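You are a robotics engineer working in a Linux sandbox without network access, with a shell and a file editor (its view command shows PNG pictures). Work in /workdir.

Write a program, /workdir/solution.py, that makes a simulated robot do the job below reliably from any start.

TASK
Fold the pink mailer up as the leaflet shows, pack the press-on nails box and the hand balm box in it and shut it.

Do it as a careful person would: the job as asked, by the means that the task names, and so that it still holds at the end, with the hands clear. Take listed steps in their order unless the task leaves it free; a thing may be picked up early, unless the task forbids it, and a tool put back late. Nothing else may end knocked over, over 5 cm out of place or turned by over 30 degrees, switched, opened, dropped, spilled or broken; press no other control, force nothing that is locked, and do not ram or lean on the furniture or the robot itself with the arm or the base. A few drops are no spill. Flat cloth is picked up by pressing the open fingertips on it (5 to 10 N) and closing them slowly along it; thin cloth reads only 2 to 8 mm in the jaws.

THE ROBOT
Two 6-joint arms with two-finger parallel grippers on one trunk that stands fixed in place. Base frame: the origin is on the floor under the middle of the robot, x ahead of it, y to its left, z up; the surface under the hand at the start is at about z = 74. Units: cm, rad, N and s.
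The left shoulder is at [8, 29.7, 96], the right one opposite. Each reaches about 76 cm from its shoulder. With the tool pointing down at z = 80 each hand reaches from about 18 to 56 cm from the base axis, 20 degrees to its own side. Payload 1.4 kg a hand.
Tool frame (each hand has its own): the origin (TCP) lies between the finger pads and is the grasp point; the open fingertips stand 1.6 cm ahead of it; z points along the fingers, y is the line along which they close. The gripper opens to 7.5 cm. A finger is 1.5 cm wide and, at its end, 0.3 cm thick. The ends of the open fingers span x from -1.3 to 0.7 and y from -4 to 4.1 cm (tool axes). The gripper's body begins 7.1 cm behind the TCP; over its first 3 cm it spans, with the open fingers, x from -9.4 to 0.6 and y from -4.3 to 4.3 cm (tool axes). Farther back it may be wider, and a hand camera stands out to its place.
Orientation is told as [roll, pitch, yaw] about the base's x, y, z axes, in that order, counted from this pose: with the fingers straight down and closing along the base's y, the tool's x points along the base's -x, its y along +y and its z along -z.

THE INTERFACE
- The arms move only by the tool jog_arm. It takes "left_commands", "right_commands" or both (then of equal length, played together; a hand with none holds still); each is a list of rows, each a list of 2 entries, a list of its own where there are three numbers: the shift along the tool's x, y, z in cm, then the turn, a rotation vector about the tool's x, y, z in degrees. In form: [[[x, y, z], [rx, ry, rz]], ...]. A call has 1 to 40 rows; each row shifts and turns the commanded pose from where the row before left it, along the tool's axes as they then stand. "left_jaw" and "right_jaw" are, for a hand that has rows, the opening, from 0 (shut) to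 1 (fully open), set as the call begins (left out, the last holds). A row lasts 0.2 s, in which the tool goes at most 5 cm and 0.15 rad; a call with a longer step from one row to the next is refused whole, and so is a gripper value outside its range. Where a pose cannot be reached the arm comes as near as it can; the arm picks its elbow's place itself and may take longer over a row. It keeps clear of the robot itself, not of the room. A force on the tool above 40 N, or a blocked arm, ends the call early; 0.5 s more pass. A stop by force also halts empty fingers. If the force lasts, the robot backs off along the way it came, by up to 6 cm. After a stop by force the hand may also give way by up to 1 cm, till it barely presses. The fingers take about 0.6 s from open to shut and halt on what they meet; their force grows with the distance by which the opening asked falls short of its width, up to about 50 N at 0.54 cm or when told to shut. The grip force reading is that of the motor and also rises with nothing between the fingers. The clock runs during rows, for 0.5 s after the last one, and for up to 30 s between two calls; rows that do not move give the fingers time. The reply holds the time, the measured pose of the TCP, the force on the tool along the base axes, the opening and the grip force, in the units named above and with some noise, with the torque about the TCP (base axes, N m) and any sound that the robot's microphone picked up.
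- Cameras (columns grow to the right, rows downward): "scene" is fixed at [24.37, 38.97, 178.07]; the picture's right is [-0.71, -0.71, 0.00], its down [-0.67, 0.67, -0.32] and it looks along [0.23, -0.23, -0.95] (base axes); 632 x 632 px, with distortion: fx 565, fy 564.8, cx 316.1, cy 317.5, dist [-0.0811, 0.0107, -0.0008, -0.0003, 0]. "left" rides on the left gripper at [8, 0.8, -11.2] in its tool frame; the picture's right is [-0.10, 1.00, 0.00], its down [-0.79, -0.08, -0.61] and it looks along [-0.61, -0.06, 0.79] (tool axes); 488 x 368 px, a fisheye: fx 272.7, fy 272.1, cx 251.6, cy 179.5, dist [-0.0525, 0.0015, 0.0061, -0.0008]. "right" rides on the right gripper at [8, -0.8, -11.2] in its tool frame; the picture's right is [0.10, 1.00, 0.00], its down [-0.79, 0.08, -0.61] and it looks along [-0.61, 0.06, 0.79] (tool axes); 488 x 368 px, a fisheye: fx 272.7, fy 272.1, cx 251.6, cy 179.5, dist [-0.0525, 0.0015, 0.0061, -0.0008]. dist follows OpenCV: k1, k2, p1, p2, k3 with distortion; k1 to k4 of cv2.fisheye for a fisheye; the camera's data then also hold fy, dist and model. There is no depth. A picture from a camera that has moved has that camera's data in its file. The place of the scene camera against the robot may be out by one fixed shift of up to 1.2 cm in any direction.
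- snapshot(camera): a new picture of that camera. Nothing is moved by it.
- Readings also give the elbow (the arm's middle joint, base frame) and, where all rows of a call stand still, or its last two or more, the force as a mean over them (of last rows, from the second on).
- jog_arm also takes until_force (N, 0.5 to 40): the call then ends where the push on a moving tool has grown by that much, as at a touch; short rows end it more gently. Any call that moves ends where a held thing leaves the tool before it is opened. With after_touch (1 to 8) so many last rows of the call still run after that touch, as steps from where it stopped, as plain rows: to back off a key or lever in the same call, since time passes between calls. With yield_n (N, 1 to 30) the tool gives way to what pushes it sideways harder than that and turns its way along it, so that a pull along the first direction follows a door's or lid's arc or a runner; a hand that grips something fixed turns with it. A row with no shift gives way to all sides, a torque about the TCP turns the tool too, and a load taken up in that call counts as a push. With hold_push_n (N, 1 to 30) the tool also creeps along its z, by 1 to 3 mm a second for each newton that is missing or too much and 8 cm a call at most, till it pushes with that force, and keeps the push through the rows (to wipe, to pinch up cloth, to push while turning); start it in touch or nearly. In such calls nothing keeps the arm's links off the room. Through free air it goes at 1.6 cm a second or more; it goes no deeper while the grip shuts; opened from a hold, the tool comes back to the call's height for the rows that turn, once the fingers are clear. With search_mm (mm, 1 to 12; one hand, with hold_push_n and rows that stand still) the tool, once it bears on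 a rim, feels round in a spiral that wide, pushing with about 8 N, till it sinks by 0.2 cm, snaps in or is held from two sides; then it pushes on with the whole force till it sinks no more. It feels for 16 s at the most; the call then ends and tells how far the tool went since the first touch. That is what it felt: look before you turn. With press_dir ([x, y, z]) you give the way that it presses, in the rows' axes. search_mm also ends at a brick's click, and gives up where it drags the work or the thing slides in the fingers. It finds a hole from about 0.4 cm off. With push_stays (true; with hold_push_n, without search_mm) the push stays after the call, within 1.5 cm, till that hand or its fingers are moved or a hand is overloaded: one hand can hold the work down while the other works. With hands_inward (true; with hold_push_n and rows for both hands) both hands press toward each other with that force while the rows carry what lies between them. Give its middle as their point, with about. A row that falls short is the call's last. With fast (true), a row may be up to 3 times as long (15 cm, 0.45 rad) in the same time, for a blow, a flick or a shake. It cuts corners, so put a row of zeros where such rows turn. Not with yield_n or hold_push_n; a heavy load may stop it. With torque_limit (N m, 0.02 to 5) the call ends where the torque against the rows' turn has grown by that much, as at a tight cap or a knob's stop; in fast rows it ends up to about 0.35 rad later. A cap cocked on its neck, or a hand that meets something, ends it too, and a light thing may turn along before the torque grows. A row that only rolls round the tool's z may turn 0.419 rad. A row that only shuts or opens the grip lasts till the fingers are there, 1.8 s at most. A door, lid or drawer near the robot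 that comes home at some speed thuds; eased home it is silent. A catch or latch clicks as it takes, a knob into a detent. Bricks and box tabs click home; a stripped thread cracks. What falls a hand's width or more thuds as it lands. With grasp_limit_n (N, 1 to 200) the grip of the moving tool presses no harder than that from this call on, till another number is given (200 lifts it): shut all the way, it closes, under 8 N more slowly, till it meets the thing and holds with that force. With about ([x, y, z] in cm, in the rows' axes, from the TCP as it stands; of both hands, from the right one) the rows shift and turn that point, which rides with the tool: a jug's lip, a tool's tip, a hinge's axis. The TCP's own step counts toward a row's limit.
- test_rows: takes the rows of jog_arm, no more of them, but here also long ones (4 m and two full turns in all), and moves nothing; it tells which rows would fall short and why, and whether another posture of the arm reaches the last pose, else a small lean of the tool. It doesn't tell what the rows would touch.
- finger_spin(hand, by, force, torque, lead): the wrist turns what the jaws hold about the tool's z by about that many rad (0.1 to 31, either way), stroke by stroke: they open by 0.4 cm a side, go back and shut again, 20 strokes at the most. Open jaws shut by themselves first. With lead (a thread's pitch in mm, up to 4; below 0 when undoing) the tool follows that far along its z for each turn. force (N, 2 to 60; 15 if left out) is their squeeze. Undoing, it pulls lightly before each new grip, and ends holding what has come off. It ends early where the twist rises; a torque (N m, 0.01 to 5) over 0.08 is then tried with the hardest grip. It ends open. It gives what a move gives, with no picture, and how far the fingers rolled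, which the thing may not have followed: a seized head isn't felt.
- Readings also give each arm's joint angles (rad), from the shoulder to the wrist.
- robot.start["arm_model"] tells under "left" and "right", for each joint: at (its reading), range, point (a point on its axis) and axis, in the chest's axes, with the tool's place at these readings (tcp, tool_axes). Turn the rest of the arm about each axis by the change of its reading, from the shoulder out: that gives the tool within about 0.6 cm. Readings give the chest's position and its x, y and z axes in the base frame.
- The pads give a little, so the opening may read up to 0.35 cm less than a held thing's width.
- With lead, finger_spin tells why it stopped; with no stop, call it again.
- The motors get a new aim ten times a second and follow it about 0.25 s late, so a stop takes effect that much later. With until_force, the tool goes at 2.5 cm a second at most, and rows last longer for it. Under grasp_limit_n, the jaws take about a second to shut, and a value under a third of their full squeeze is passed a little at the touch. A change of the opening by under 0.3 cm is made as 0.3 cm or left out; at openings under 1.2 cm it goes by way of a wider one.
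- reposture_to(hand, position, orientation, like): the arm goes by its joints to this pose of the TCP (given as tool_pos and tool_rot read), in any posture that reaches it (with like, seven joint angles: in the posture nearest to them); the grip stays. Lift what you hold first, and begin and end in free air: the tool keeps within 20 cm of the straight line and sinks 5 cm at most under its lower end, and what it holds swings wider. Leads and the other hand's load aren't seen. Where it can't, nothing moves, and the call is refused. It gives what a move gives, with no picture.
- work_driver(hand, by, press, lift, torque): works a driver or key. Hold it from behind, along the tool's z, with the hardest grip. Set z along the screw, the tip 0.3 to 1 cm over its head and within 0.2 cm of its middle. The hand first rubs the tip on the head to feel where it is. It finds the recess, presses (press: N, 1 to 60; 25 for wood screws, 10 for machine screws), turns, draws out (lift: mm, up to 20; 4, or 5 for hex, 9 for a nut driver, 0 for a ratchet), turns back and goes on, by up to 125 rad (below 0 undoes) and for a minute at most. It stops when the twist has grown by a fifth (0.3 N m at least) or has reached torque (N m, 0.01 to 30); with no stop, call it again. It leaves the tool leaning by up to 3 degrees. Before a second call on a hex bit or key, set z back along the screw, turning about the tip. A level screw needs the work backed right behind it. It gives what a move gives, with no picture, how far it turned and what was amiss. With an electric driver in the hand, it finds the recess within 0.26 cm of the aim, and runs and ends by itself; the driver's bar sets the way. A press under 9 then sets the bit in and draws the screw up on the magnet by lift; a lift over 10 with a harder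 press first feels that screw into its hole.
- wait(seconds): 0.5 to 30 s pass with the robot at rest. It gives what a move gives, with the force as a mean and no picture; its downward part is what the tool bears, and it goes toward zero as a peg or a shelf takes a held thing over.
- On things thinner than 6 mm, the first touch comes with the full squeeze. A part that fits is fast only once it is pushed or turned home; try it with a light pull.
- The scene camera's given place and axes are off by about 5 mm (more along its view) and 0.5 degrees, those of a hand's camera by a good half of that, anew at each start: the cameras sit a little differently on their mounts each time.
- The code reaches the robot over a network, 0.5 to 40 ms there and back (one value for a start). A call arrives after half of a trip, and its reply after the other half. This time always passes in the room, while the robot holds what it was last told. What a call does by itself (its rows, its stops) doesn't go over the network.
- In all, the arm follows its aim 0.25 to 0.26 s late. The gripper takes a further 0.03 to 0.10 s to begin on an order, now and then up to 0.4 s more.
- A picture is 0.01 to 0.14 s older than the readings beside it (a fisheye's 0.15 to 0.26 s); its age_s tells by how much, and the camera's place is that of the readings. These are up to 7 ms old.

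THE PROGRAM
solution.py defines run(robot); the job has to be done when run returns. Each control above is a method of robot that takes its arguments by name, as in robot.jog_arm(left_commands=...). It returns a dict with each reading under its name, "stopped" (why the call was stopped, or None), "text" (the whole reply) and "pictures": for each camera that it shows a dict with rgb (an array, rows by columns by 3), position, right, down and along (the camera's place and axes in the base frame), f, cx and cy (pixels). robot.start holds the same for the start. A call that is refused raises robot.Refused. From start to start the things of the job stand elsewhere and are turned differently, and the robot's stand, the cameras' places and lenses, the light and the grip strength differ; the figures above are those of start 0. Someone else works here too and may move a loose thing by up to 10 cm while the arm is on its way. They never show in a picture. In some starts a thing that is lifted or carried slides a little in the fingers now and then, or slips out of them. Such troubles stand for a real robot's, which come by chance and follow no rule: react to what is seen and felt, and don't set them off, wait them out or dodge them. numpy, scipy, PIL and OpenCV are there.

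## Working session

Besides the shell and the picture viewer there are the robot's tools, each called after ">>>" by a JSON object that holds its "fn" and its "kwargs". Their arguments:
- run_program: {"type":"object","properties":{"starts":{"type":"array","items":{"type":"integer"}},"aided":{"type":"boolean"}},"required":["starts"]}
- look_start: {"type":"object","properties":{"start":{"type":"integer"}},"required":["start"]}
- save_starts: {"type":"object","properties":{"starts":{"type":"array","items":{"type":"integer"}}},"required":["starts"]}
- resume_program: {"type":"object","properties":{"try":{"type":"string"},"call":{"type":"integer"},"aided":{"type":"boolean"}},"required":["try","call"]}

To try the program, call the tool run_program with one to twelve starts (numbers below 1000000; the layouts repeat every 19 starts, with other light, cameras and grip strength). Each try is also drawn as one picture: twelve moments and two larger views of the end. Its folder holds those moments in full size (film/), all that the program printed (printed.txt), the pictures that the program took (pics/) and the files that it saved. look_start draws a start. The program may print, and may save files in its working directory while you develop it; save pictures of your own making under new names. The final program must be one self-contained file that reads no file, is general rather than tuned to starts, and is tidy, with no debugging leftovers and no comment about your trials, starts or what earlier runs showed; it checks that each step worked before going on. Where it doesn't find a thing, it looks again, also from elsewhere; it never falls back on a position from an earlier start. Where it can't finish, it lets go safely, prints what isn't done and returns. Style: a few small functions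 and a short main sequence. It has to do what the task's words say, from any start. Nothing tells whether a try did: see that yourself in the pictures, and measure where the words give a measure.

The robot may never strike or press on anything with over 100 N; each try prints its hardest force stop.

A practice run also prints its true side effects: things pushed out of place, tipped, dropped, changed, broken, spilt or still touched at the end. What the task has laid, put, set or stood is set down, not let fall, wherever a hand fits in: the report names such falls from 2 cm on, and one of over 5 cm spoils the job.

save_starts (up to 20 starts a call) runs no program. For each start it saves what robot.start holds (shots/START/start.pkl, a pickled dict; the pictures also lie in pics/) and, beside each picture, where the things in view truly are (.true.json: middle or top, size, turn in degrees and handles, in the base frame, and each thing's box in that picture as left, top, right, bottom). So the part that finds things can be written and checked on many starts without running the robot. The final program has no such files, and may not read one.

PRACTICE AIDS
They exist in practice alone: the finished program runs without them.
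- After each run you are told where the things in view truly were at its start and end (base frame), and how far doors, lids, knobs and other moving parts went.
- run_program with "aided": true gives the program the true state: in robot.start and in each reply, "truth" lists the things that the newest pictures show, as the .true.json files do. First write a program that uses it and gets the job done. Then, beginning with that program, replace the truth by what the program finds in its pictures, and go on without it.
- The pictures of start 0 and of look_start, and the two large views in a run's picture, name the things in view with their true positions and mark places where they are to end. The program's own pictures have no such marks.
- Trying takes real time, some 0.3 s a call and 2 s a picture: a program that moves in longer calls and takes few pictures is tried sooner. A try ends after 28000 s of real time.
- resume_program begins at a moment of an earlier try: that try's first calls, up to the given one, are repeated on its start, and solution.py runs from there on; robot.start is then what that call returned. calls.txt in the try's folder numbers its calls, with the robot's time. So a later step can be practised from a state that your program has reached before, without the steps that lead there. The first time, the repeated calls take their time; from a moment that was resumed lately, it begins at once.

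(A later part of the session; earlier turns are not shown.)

View /workdir/v/m0.png

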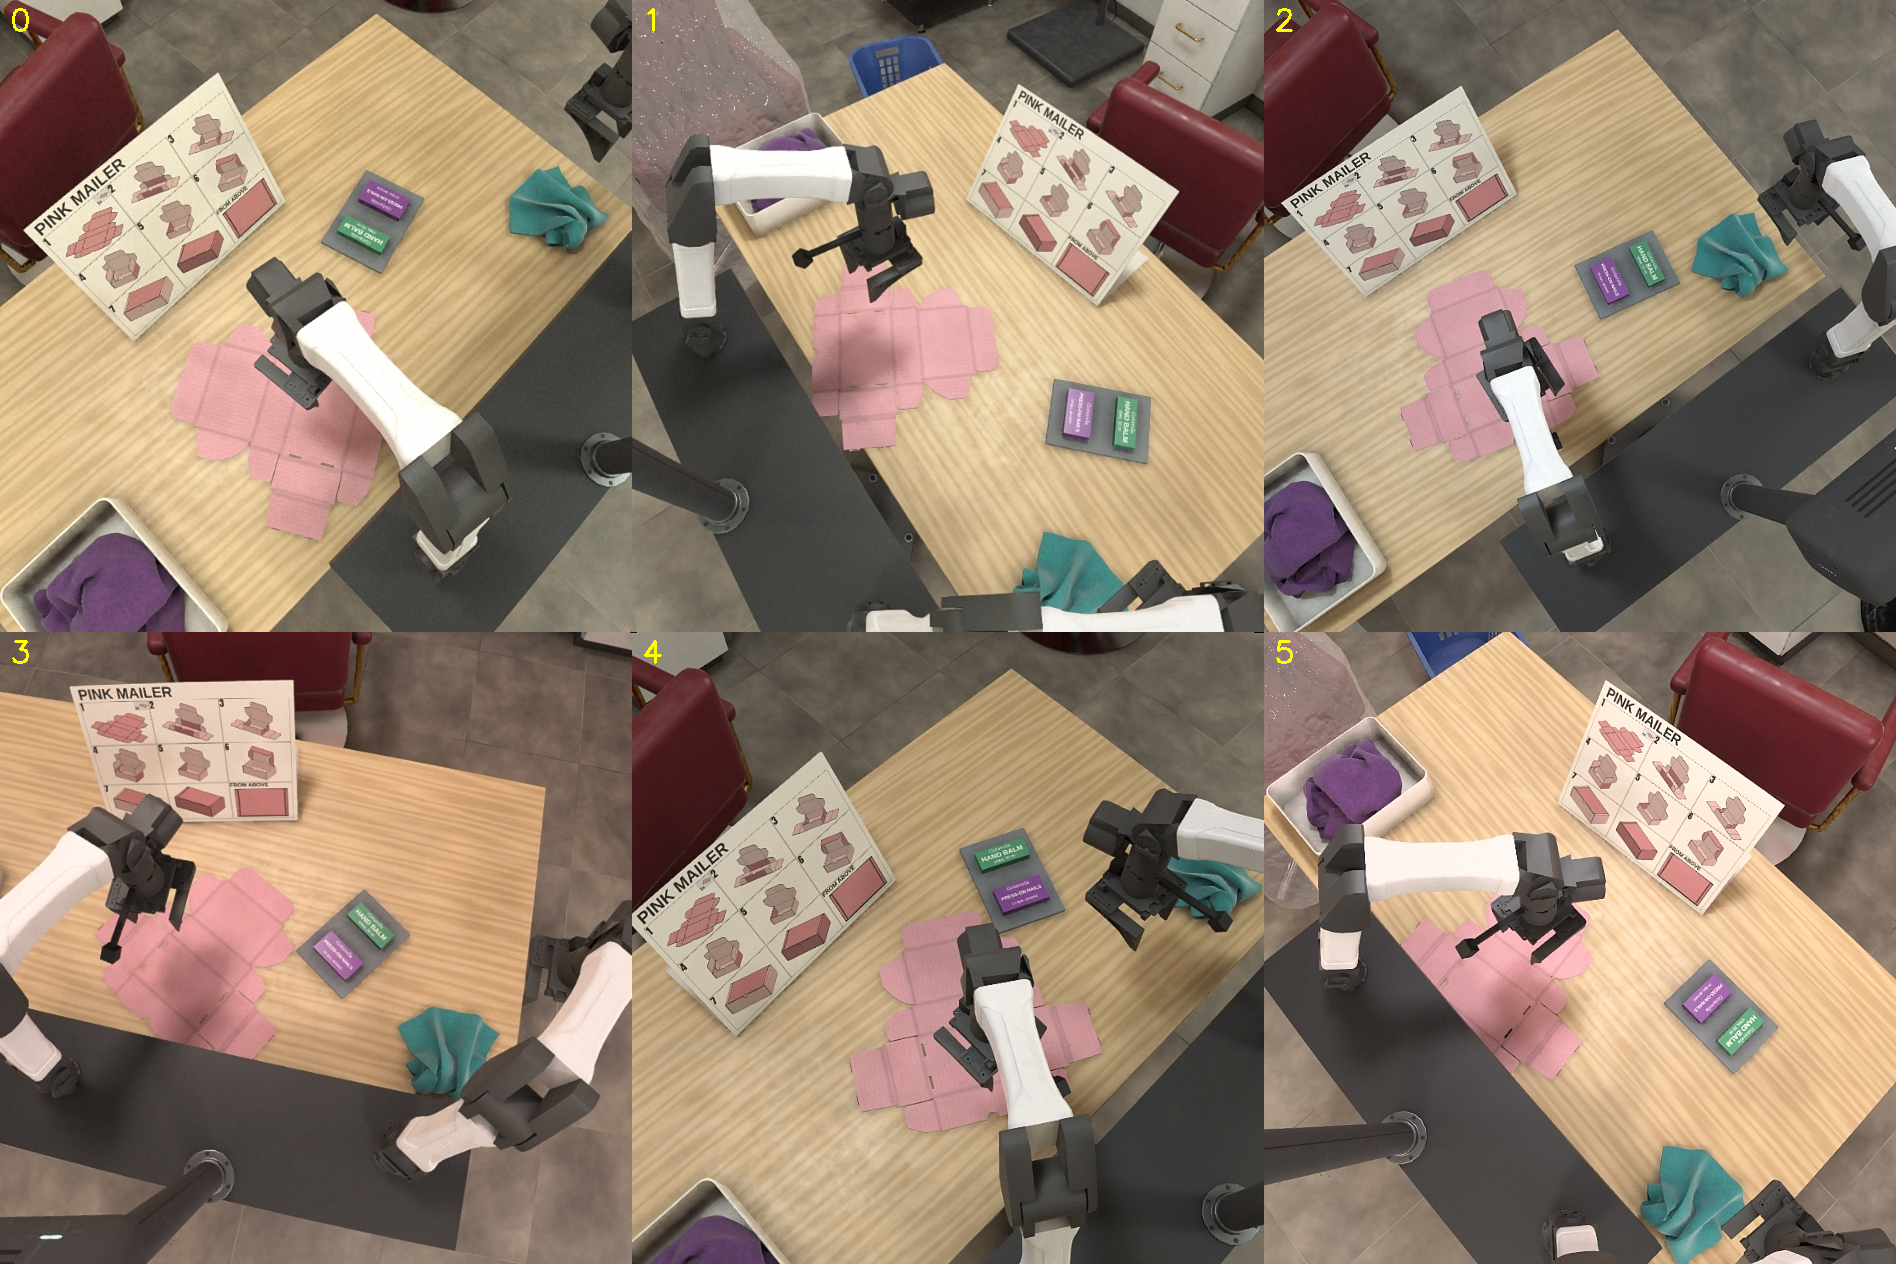

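View /workdir/v/m1.png

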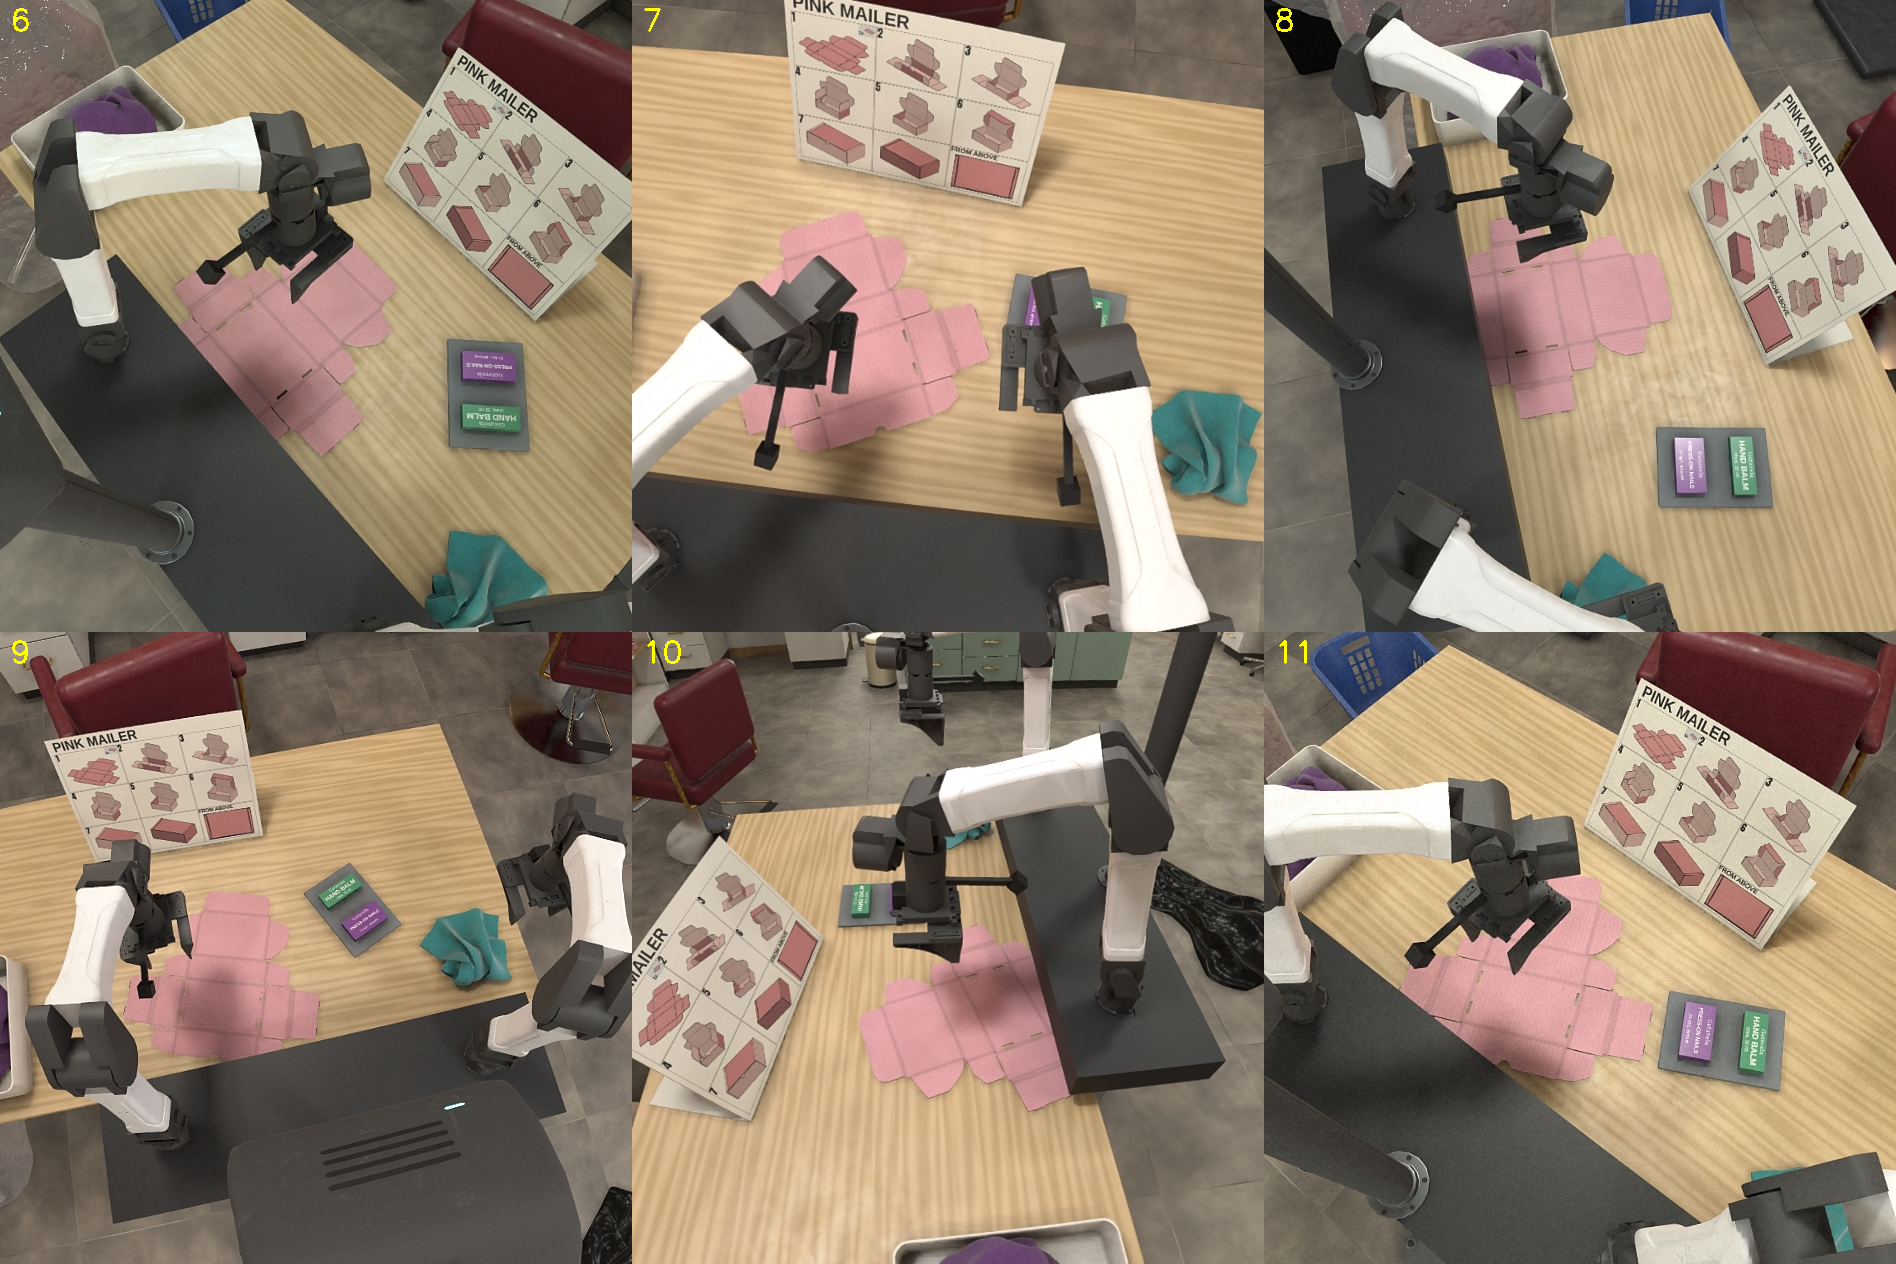

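View /workdir/v/m2.png

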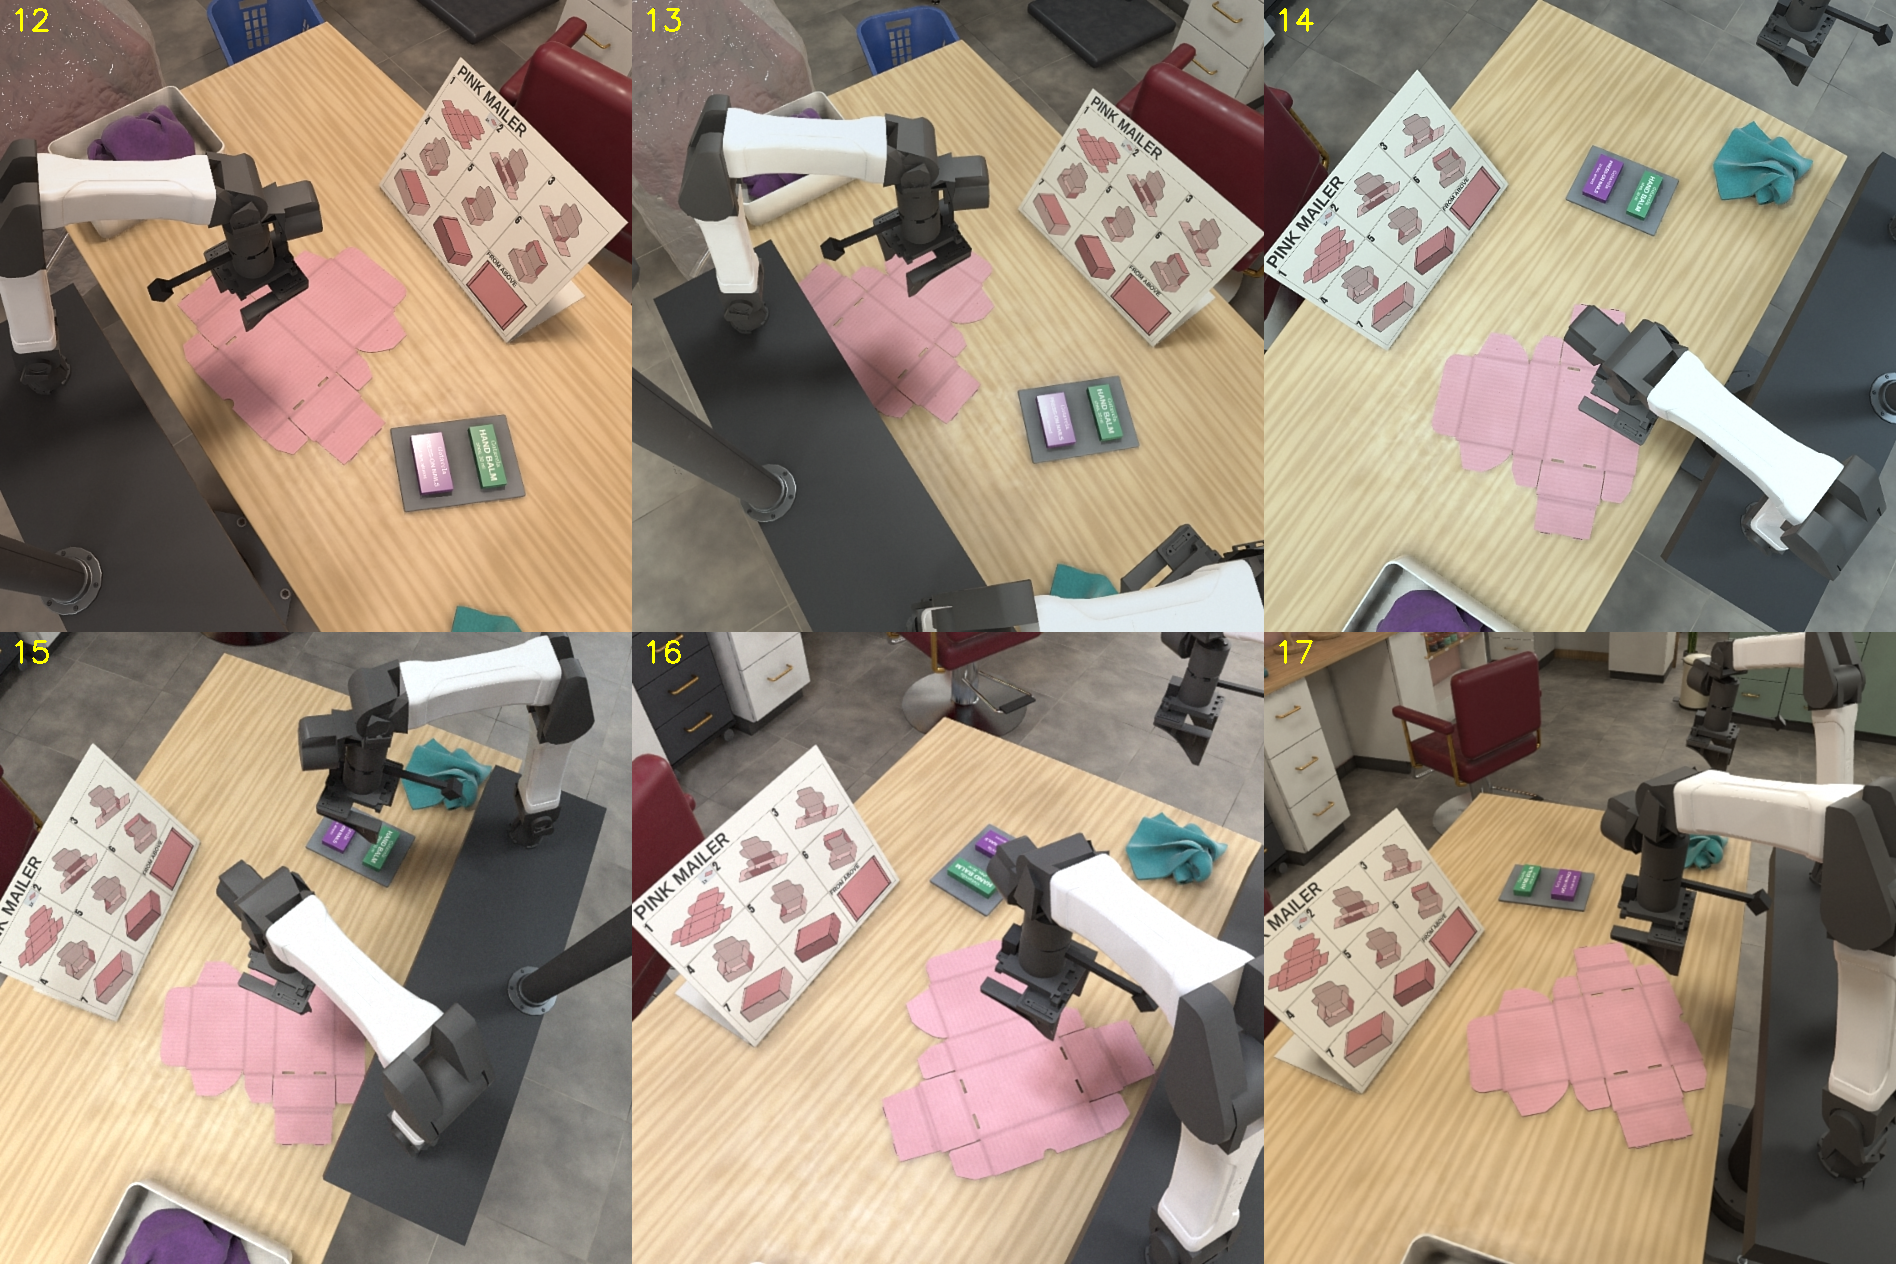

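```bash
cd /workdir; python3 -c "
import json,glob,numpy as np
allp={}
for s in range(19):
    th={}
    for c in ['scene','left','right']:
        for t in json.load(open(f'shots/{s}/pics/000_{c}.true.json'))['things']: th[t['name']]=t
    m=th['pink mailer']
    print(s,m['centre'],m['size'],m['yaw'],[(th[n]['centre'],th[n]['size'],th[n]['yaw']) for n in ['press-on nails box','hand balm box'] if n in th], [n for n in th if 'mailer' not in n and 'box' not in n])
    fw=th.get('pink mailer back wall'); 
    c=np.array(m['centre']); b=np.array(fw['centre'])-c; 
    ax=np.array(fw['axis']); u=ax/np.linalg.norm(ax); v=np.cross([0,0,1],u)
    R=np.array([u,v,[0,0,1]])
    for n,t in th.items():
        if 'pivot' in t:
            allp.setdefault(n,[]).append(np.r_[R@(np.array(t['centre'])-c),R@(np.array(t['pivot'])-c),R@np.array(t['axis']),t['now'],t['shut_open'], R@(np.array(t['handles'][0])-c) if 'handles' in t else [0,0,0]])
np.set_printoptions(precision=2,suppress=True,linewidth=200)
for n,v in allp.items(): print(n[12:].ljust(18),len(v),np.mean(v,0),np.std(v,0).max().round(2))
"
python3 -c "
import pickle,cv2,numpy as np
d=pickle.load(open('/workdir/shots/7/start.pkl','rb'))
im=d['pictures']['scene']['rgb'][:,:,::-1]
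cv2.imwrite('/workdir/v/a.png',cv2.resize(im[0:220,140:450],None,fx=5,fy=5,interpolation=cv2.INTER_CUBIC))
"
```

```text
0 [34.7, 26.0, 74.1] [18.6, 11.3, 0.3] -59.0 [([57.0, -14.2, 75.6], [9.5, 5.2, 1.7], 16.0), ([54.5, -5.2, 75.6], [10.0, 4.0, 1.7], 16.0)] ['guest towel']
1 [31.6, 16.9, 74.1] [18.6, 11.3, 0.3] -119.0 [([58.2, -20.2, 75.6], [9.5, 5.2, 1.7], -137.0), ([64.6, -27.0, 75.6], [10.0, 4.0, 1.7], -137.0)] ['guest towel']
2 [41.9, 27.5, 74.1] [18.6, 11.3, 0.3] -104.0 [([47.8, -6.7, 75.6], [9.5, 5.2, 1.7], 169.0), ([46.1, -15.8, 75.6], [10.0, 4.0, 1.7], 169.0)] ['guest towel']
3 [28.9, 16.5, 74.1] [18.6, 11.3, 0.3] -118.0 [([40.5, -13.8, 75.6], [9.5, 5.2, 1.7], -125.0), ([48.1, -19.1, 75.6], [10.0, 4.0, 1.7], -125.0)] ['guest towel']
4 [41.3, 6.8, 74.1] [18.6, 11.3, 0.3] -120.0 [([57.3, -21.1, 75.6], [9.5, 5.2, 1.7], -113.0), ([65.9, -24.7, 75.6], [10.0, 4.0, 1.7], -113.0)] []
5 [22.4, 12.5, 74.1] [18.6, 11.3, 0.3] -80.0 [([55.6, -18.8, 75.6], [9.5, 5.2, 1.7], -180.0), ([55.7, -28.1, 75.6], [10.0, 4.0, 1.7], -180.0)] ['guest towel']
6 [26.3, 16.2, 74.1] [18.6, 11.3, 0.3] -90.0 [([53.8, -13.5, 75.6], [9.5, 5.2, 1.7], 135.0), ([47.2, -20.0, 75.6], [10.0, 4.0, 1.7], 135.0)] ['guest towel']
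7 [37.1, 5.5, 74.1] [18.6, 11.3, 0.3] -66.0 [([49.1, -24.0, 75.6], [9.5, 5.2, 1.7], 175.0), ([48.3, -33.3, 75.6], [10.0, 4.0, 1.7], 175.0)] []
8 [26.1, 8.5, 74.1] [18.6, 11.3, 0.3] -93.0 [([46.8, -28.3, 75.6], [9.5, 5.2, 1.7], -105.0), ([55.8, -30.7, 75.6], [10.0, 4.0, 1.7], -105.0)] ['guest towel']
9 [29.8, 18.8, 74.1] [18.6, 11.3, 0.3] -108.0 [([41.9, -17.1, 75.6], [9.5, 5.2, 1.7], -66.0), ([50.5, -13.4, 75.6], [10.0, 4.0, 1.7], -66.0)] ['guest towel']
10 [23.1, 21.4, 74.1] [18.6, 11.3, 0.3] -75.0 [([42.0, -9.3, 75.6], [9.5, 5.2, 1.7], -92.0), ([51.3, -9.6, 75.6], [10.0, 4.0, 1.7], -92.0)] ['guest towel']
11 [29.3, 7.1, 74.1] [18.6, 11.3, 0.3] -67.0 [([42.4, -19.4, 75.6], [9.5, 5.2, 1.7], -154.0), ([46.5, -27.8, 75.6], [10.0, 4.0, 1.7], -154.0)] ['guest towel']
12 [38.9, 15.9, 74.1] [18.6, 11.3, 0.3] -80.0 [([49.1, -14.3, 75.6], [9.5, 5.2, 1.7], -118.0), ([57.3, -18.7, 75.6], [10.0, 4.0, 1.7], -118.0)] ['guest towel']
13 [25.3, 19.0, 74.1] [18.6, 11.3, 0.3] -73.0 [([43.3, -13.6, 75.6], [9.5, 5.2, 1.7], -115.0), ([51.8, -17.5, 75.6], [10.0, 4.0, 1.7], -115.0)] ['guest towel']
14 [40.3, 29.8, 74.1] [18.6, 11.3, 0.3] -68.0 [([62.0, -13.9, 75.6], [9.5, 5.2, 1.7], 97.0), ([52.7, -15.1, 75.6], [10.0, 4.0, 1.7], 97.0)] ['guest towel']
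15 [30.2, 20.7, 74.1] [18.6, 11.3, 0.3] -66.0 [([40.7, -21.2, 75.6], [9.5, 5.2, 1.7], 86.0), ([31.5, -20.6, 75.6], [10.0, 4.0, 1.7], 86.0)] ['order board']
16 [33.1, 16.2, 74.1] [18.6, 11.3, 0.3] -129.0 [([60.0, -24.6, 75.6], [9.5, 5.2, 1.7], -6.0), ([61.0, -15.4, 75.6], [10.0, 4.0, 1.7], -6.0)] ['guest towel']
17 [38.6, 9.8, 74.1] [18.6, 11.3, 0.3] -62.0 [([60.5, -25.1, 75.6], [9.5, 5.2, 1.7], -84.0), ([69.8, -24.2, 75.6], [10.0, 4.0, 1.7], -84.0)] ['guest towel']
18 [27.5, 16.4, 74.1] [18.6, 11.3, 0.3] -116.0 [([45.8, -12.5, 75.6], [9.5, 5.2, 1.7], -135.0), ([52.4, -19.1, 75.6], [10.0, 4.0, 1.7], -135.0)] ['guest towel']
front wall         19 [ 0.01 -8.52  0.    0.01 -5.64  0.   -1.    0.    0.    0.   90.    0.    0.    0.    0.  ] 0.05
back wall          19 [-0.    8.57  0.    0.    5.65  0.    1.   -0.    0.    0.   90.    0.    0.    0.    0.  ] 0.04
right outer wall   18 [12.23  0.    0.    9.32  0.    0.   -0.   -1.    0.    0.   90.    0.    0.    0.    0.  ] 0.05
right front ear    13 [11.47 -8.43  0.    8.97 -8.64  0.   -0.   -1.    0.    0.   90.    0.   13.42 -8.04  0.  ] 0.06
right back ear     19 [11.49  8.42  0.    9.    8.62  0.   -0.   -1.    0.    0.   90.    0.   13.46  8.01  0.  ] 0.06
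left outer wall    18 [-12.26  -0.     0.    -9.32   0.     0.     0.     1.     0.     0.    90.     0.     0.     0.     0.  ] 0.05
right wall top     14 [15.49  0.    0.   15.13 -0.01  0.   -0.   -1.    0.    0.   90.    0.    0.    0.    0.  ] 0.06
left front ear     13 [-11.47  -8.42   0.    -8.97  -8.6    0.     0.     1.     0.     0.    90.     0.   -13.44  -8.03   0.  ] 0.06
left back ear      18 [-11.47   8.43   0.    -8.97   8.62   0.     0.     1.     0.     0.    90.     0.   -13.45   8.04   0.  ] 0.04
left wall top      14 [-15.49   0.     0.   -15.12   0.     0.     0.     1.     0.     0.    90.     0.     0.     0.     0.  ] 0.05
right inner wall   9 [18.65 -0.02  0.   15.8  -0.02  0.   -0.   -1.    0.    0.   90.    0.   20.73 -0.04  0.  ] 0.05
lid                11 [ 0.01 16.96  0.   -0.   11.46  0.    1.   -0.    0.    0.   90.    0.    0.    0.    0.  ] 0.04
left inner wall    9 [-18.65  -0.03   0.   -15.81   0.     0.     0.     1.     0.     0.    90.     0.   -20.72  -0.02   0.  ] 0.06
left lid wing      7 [-10.32  17.07   0.    -8.19  16.79   0.    -0.     1.     0.     0.    90.     0.   -12.3   18.23   0.  ] 0.06
right lid wing     7 [10.35 17.04  0.    8.22 16.77  0.   -0.   -1.    0.    0.   90.    0.   12.31 18.19  0.  ] 0.04
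tuck flap          3 [-0.02 25.01  0.    0.01 22.45  0.    1.    0.    0.    0.   90.    0.   -0.01 26.75  0.  ] 0.07
```

View /workdir/v/a.png

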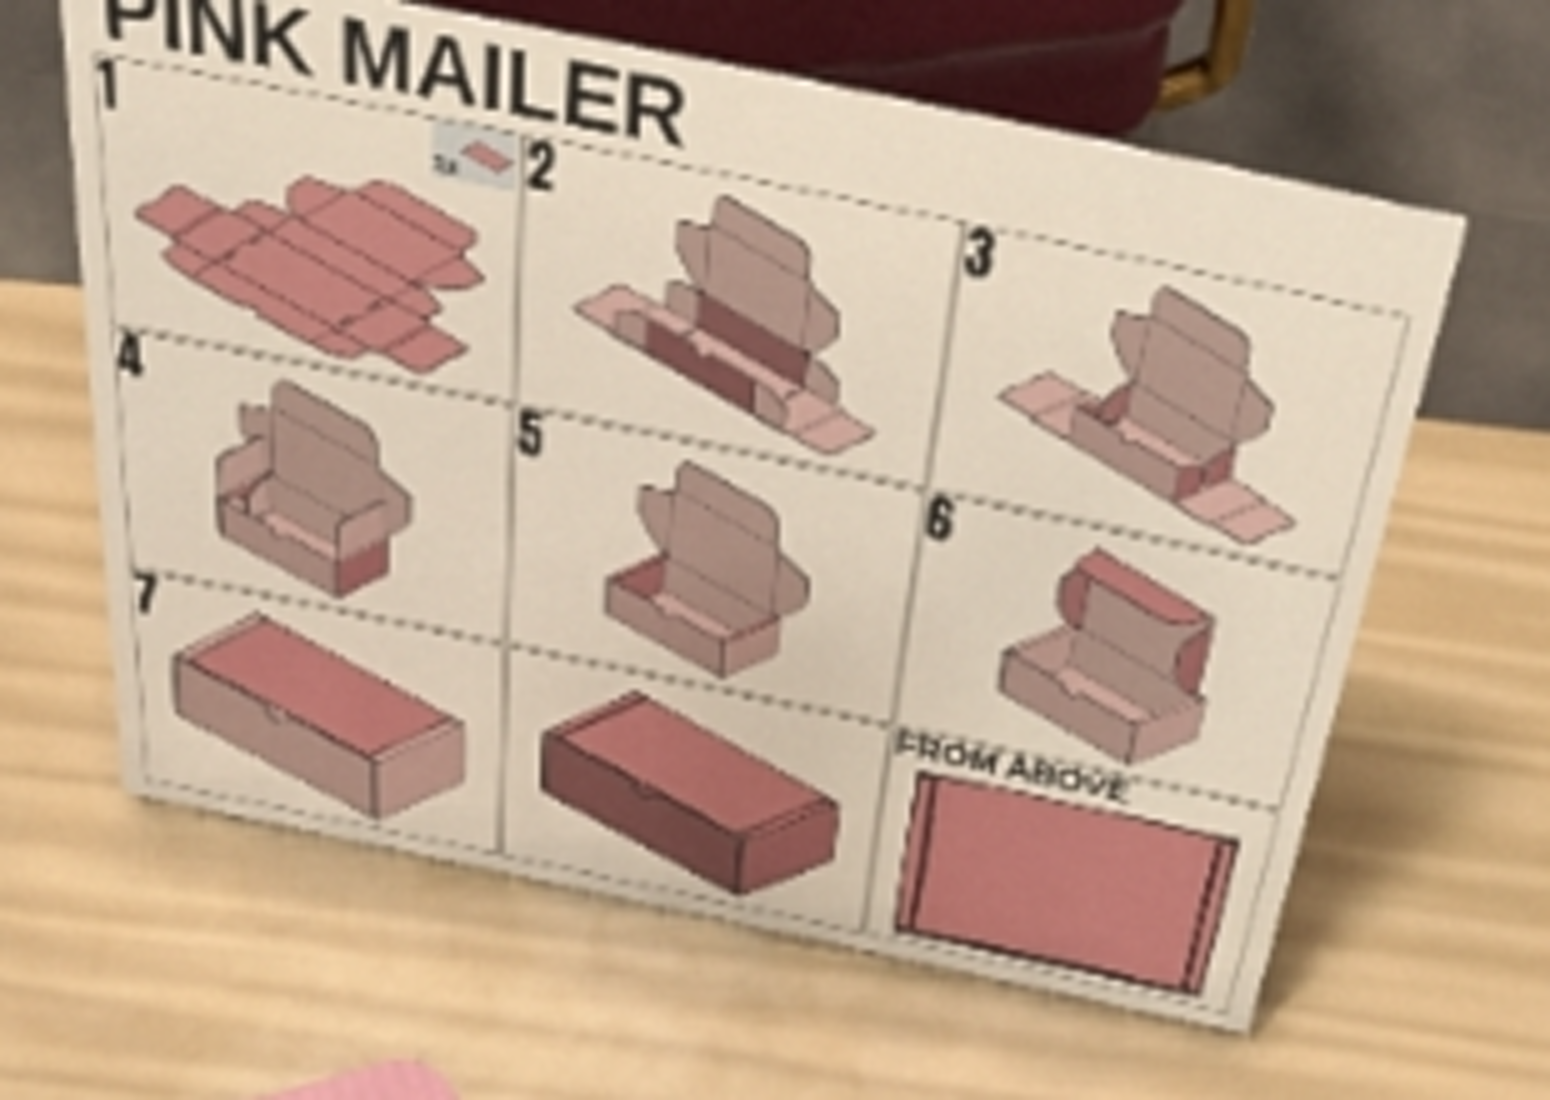

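```bash
cd /workdir; python3 -m pip list 2>/dev/null | head -50; which gcc g++ cc; free -g; cat shots/15/pics/*.true.json | tr '{' '\n' | grep -i 'order board'; python3 -c "
import pickle,cv2,numpy as np
def g(s,c): return pickle.load(open(f'/workdir/shots/{s}/start.pkl','rb'))['pictures'][c]['rgb'][:,:,::-1]
a=cv2.resize(g(17,'scene')[130:360,320:550],(800,800),interpolation=cv2.INTER_CUBIC)
b=cv2.resize(g(10,'scene')[130:360,190:420],(800,800),interpolation=cv2.INTER_CUBIC)
c=cv2.resize(g(14,'left'),(800,603),interpolation=cv2.INTER_CUBIC)
d=cv2.resize(g(4,'left'),(800,603),interpolation=cv2.INTER_CUBIC)
cv2.imwrite('/workdir/v/a.png',np.vstack([np.hstack([a,b]),np.hstack([c,d])]))
"
```

```text
               total        used        free      shared  buff/cache   available
Mem:               3           0           3           0           0           3
Swap:              0           0           0
"name": "order board", "centre": [36.2, -20.9, 74.4], "size": [14.0, 20.0, 0.8], "yaw": 86.0, "tilt": 0, "foot_top_z": [74.0, 74.8], "box": [11, 95, 100, 203]}, 
"name": "order board", "centre": [36.2, -20.9, 74.4], "size": [14.0, 20.0, 0.8], "yaw": 86.0, "tilt": 0, "foot_top_z": [74.0, 74.8], "box": [130, 1, 249, 150]}, 
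"name": "order board", "centre": [36.2, -20.9, 74.4], "size": [14.0, 20.0, 0.8], "yaw": 86.0, "tilt": 0, "foot_top_z": [74.0, 74.8], "box": [305, 174, 416, 256]}, which: no gcc in (/usr/local/sbin:/usr/local/bin:/usr/sbin:/usr/bin:/sbin:/bin)
which: no g++ in (/usr/local/sbin:/usr/local/bin:/usr/sbin:/usr/bin:/sbin:/bin)
which: no cc in (/usr/local/sbin:/usr/local/bin:/usr/sbin:/usr/bin:/sbin:/bin)
```

View /workdir/v/a.png

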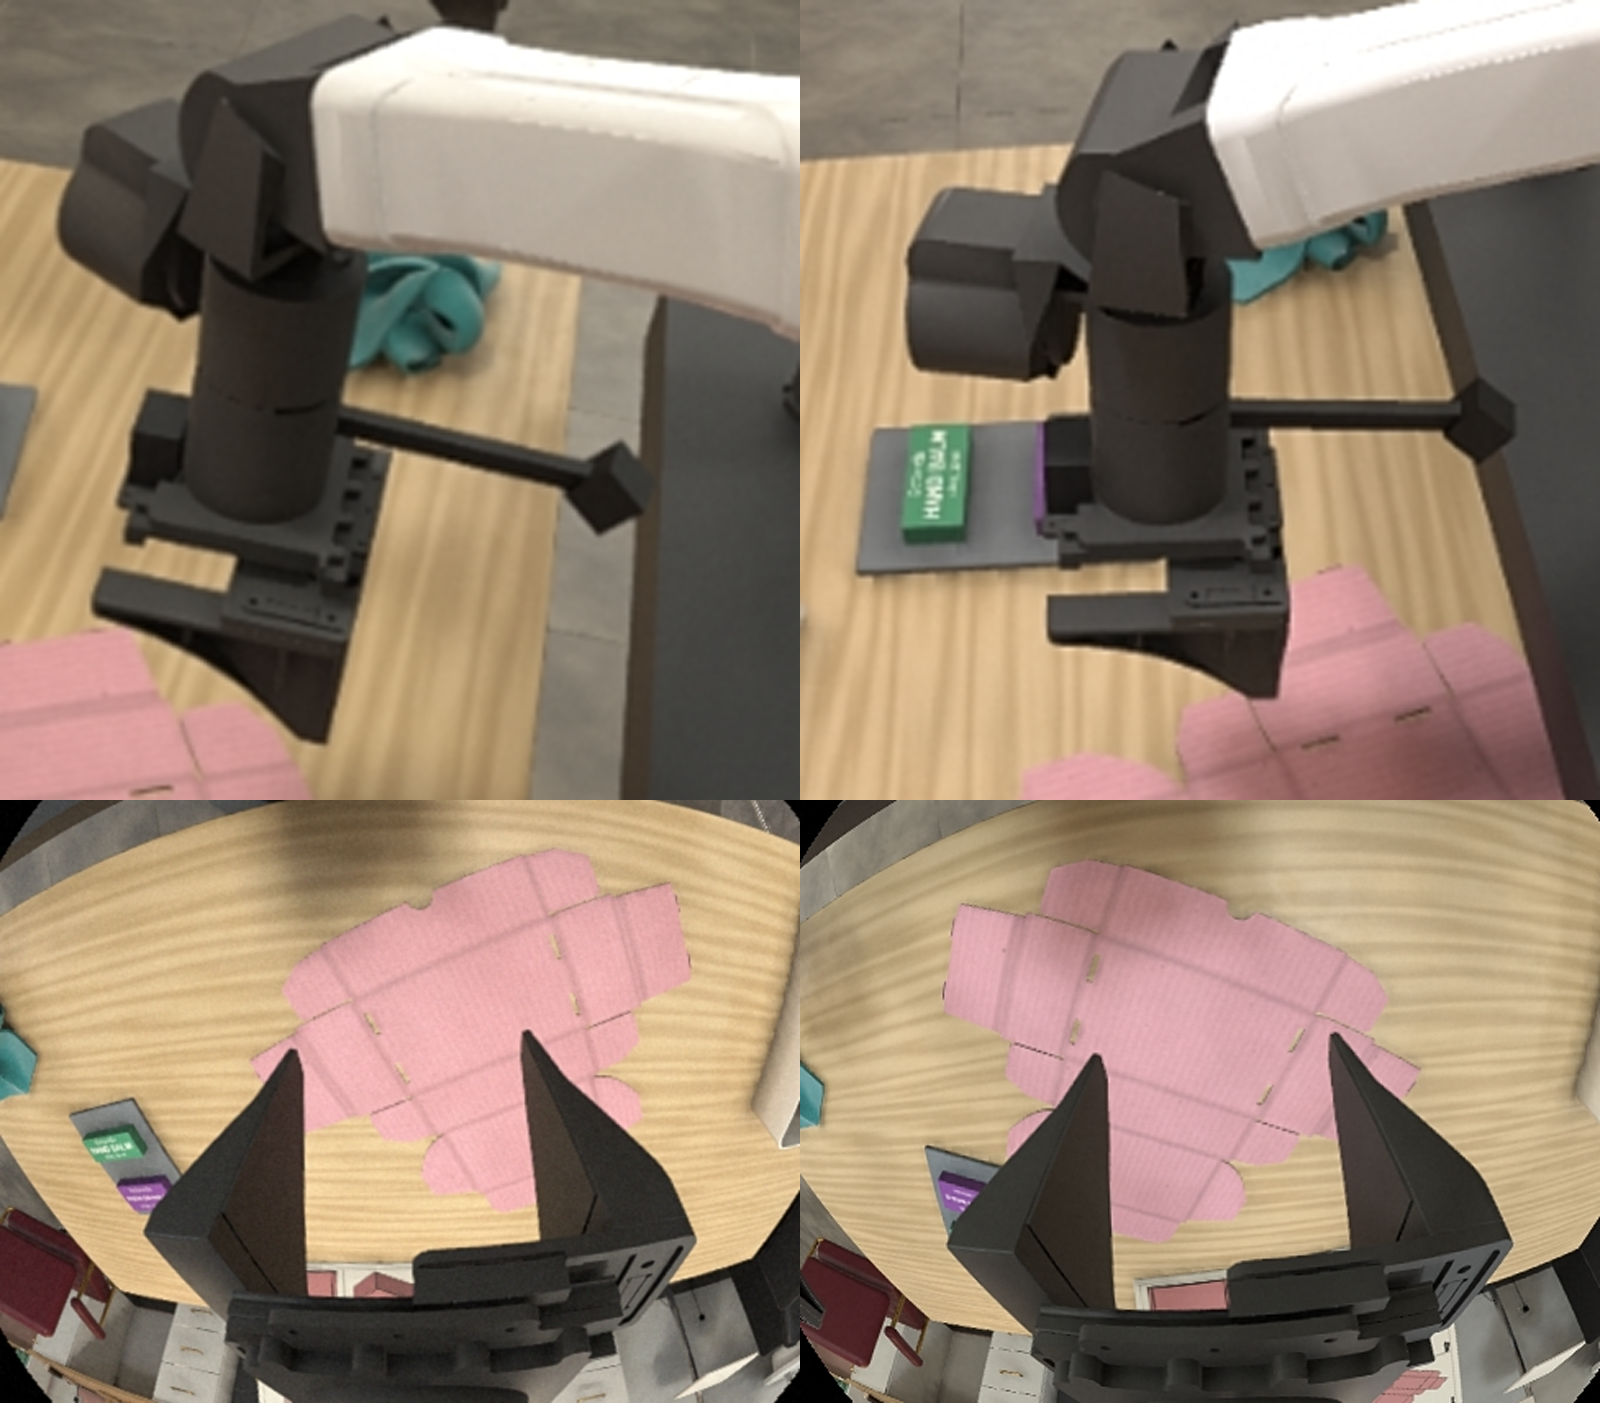

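```bash
mkdir -p /workdir/dev && cd /workdir/dev
cat > lib0.py <<'EOF'
import pickle
import time
import cv2
import numpy as np
from scipy.spatial.transform import Rotation as Rot

DOWN = np.diag([-1.0, 1.0, -1.0])
SIDES = ("left", "right")


def pose(R=np.eye(3), p=(0, 0, 0)):
    T = np.eye(4)
    T[:3, :3], T[:3, 3] = R, p
    return T


def rot(axis, deg):
    a = np.asarray(axis, float)
    return cv2.Rodrigues(a / np.linalg.norm(a) * np.radians(deg))[0]


def rotvec(R):
    return Rot.from_matrix(R).as_rotvec()


inv = np.linalg.inv


def between(A, B, t):
    w = rotvec(A[:3, :3].T @ B[:3, :3])
    return pose(A[:3, :3] @ cv2.Rodrigues(w * t)[0], A[:3, 3] * (1 - t) + B[:3, 3] * t)


def read_pose(r, s):
    return pose(Rot.from_euler("xyz", r[s + "_tool_rot"]).as_matrix() @ DOWN, r[s + "_tool_pos"])


class Rig:
    def __init__(self, robot):
        self.robot = robot
        self.r = robot.start
        self.cmd = {s: read_pose(self.r, s) for s in SIDES}
        self.log = []

    def note(self, r, tag=""):
        if "left_tool_pos" in r:
            self.r = r
        self.log.append(dict(tag=tag, r=r, cmd={s: self.cmd[s].copy() for s in SIDES}))
        return r

    def meas(self, s):
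        return read_pose(self.r, s)

    def snap(self, cam, tag=""):
        return self.note(self.robot.snapshot(camera=cam), tag)

    def move(self, step=3.0, turn=0.13, hold=0, jaw={}, tag="", kw={}, **paths):
        rows = {}
        for s, path in paths.items():
            A, rows[s] = self.cmd[s], []
            for B in (path if isinstance(path, list) else [path]):
                D = inv(A) @ B
                n = int(max(np.linalg.norm(D[:3, 3]) / step, np.linalg.norm(rotvec(D[:3, :3])) / turn)) + 1
                rows[s] += [between(A, B, (k + 1) / n) for k in range(n)]
                A = B
        n = max(map(len, rows.values())) + hold
        for s in rows:
            rows[s] += [rows[s][-1]] * (n - len(rows[s]))
        for i in range(0, n, 40):
            args = dict(kw)
            for s in rows:
                out = []
                for B in rows[s][i:i + 40]:
                    D = inv(self.cmd[s]) @ B
                    out.append([D[:3, 3].tolist(), np.degrees(rotvec(D[:3, :3])).tolist()])
                    self.cmd[s] = B
                args[s + "_commands"] = out
                if s in jaw:
                    args[s + "_jaw"] = jaw[s]
            r = self.note(self.robot.jog_arm(**args), tag)
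            if r["stopped"]:
                print("STOPPED", tag, r["stopped"])
                break
        return r

    def show(self, s, tag=""):
        M, C = self.meas(s), self.cmd[s]
        print(tag, s, "t", self.r["time_s"], "cmd", C[:3, 3].round(2), "err", (M[:3, 3] - C[:3, 3]).round(2),
              "rot", np.degrees(rotvec(M[:3, :3] @ C[:3, :3].T)).round(1), "F", self.r[s + "_ft_force"], "w", self.r[s + "_gripper_width"])

    def save(self):
        pickle.dump(self.log, open("log.pkl", "wb"))
EOF
cat > e1.py <<'EOF'

def run(robot):
    g = Rig(robot)
    print([k for k in robot.start], dir(robot))
    print([t["name"] for t in robot.start["truth"]] if isinstance(robot.start["truth"], list) else robot.start["truth"])
    try:
        r = g.move(left=g.cmd["left"], right=g.cmd["right"], hold=2)
        print(r["text"], list(r), list(r.get("pictures", {})))
        g.show("left"); g.show("right")
        r = g.snap("left"); print(r["text"], list(r))
        for p in [(35, 24, 100), (45, 30, 100), (35, 24, 100), (35, 10, 90), (35, 24, 100), (40, 28, 88)]:
            g.move(left=pose(DOWN, p)); g.show("left")
            g.move(left=pose(DOWN, p), hold=3); g.show("left")
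            g.snap("left")
        r = robot.reposture_to(hand="left", position=[30, 5, 90], orientation=[0, 0, 0]); g.cmd["left"] = pose(DOWN, (30, 5, 90)); g.note(r); g.show("left", "repost")
        print(r["text"])
        g.move(left=pose(DOWN, (28, 0, 80)), jaw=dict(left=0), hold=2); g.show("left")
        for z in [78, 77, 76.5, 76, 75.5, 75, 74.5, 74, 73, 72, 71, 73, 75, 76, 78]:
            g.move(left=pose(DOWN, (28, 0, z)), hold=2); g.show("left")
            if z in (77, 75, 71):
                g.snap("left"); g.snap("scene")
        print(robot.test_rows(left_commands=[[[0, 0, -10], [0, 0, 0]], [[-50, 0, 0], [0, 0, 0]]])["text"])
        g.move(left=[pose(DOWN, (28, 0, 95)), pose(rot([0,0,1],60)@DOWN, (20, 55, 100))]); g.show("left")
        g.snap("scene")
    finally:
        g.save()
EOF
cat lib0.py e1.py > ../solution.py
```

```text
(no output)
```

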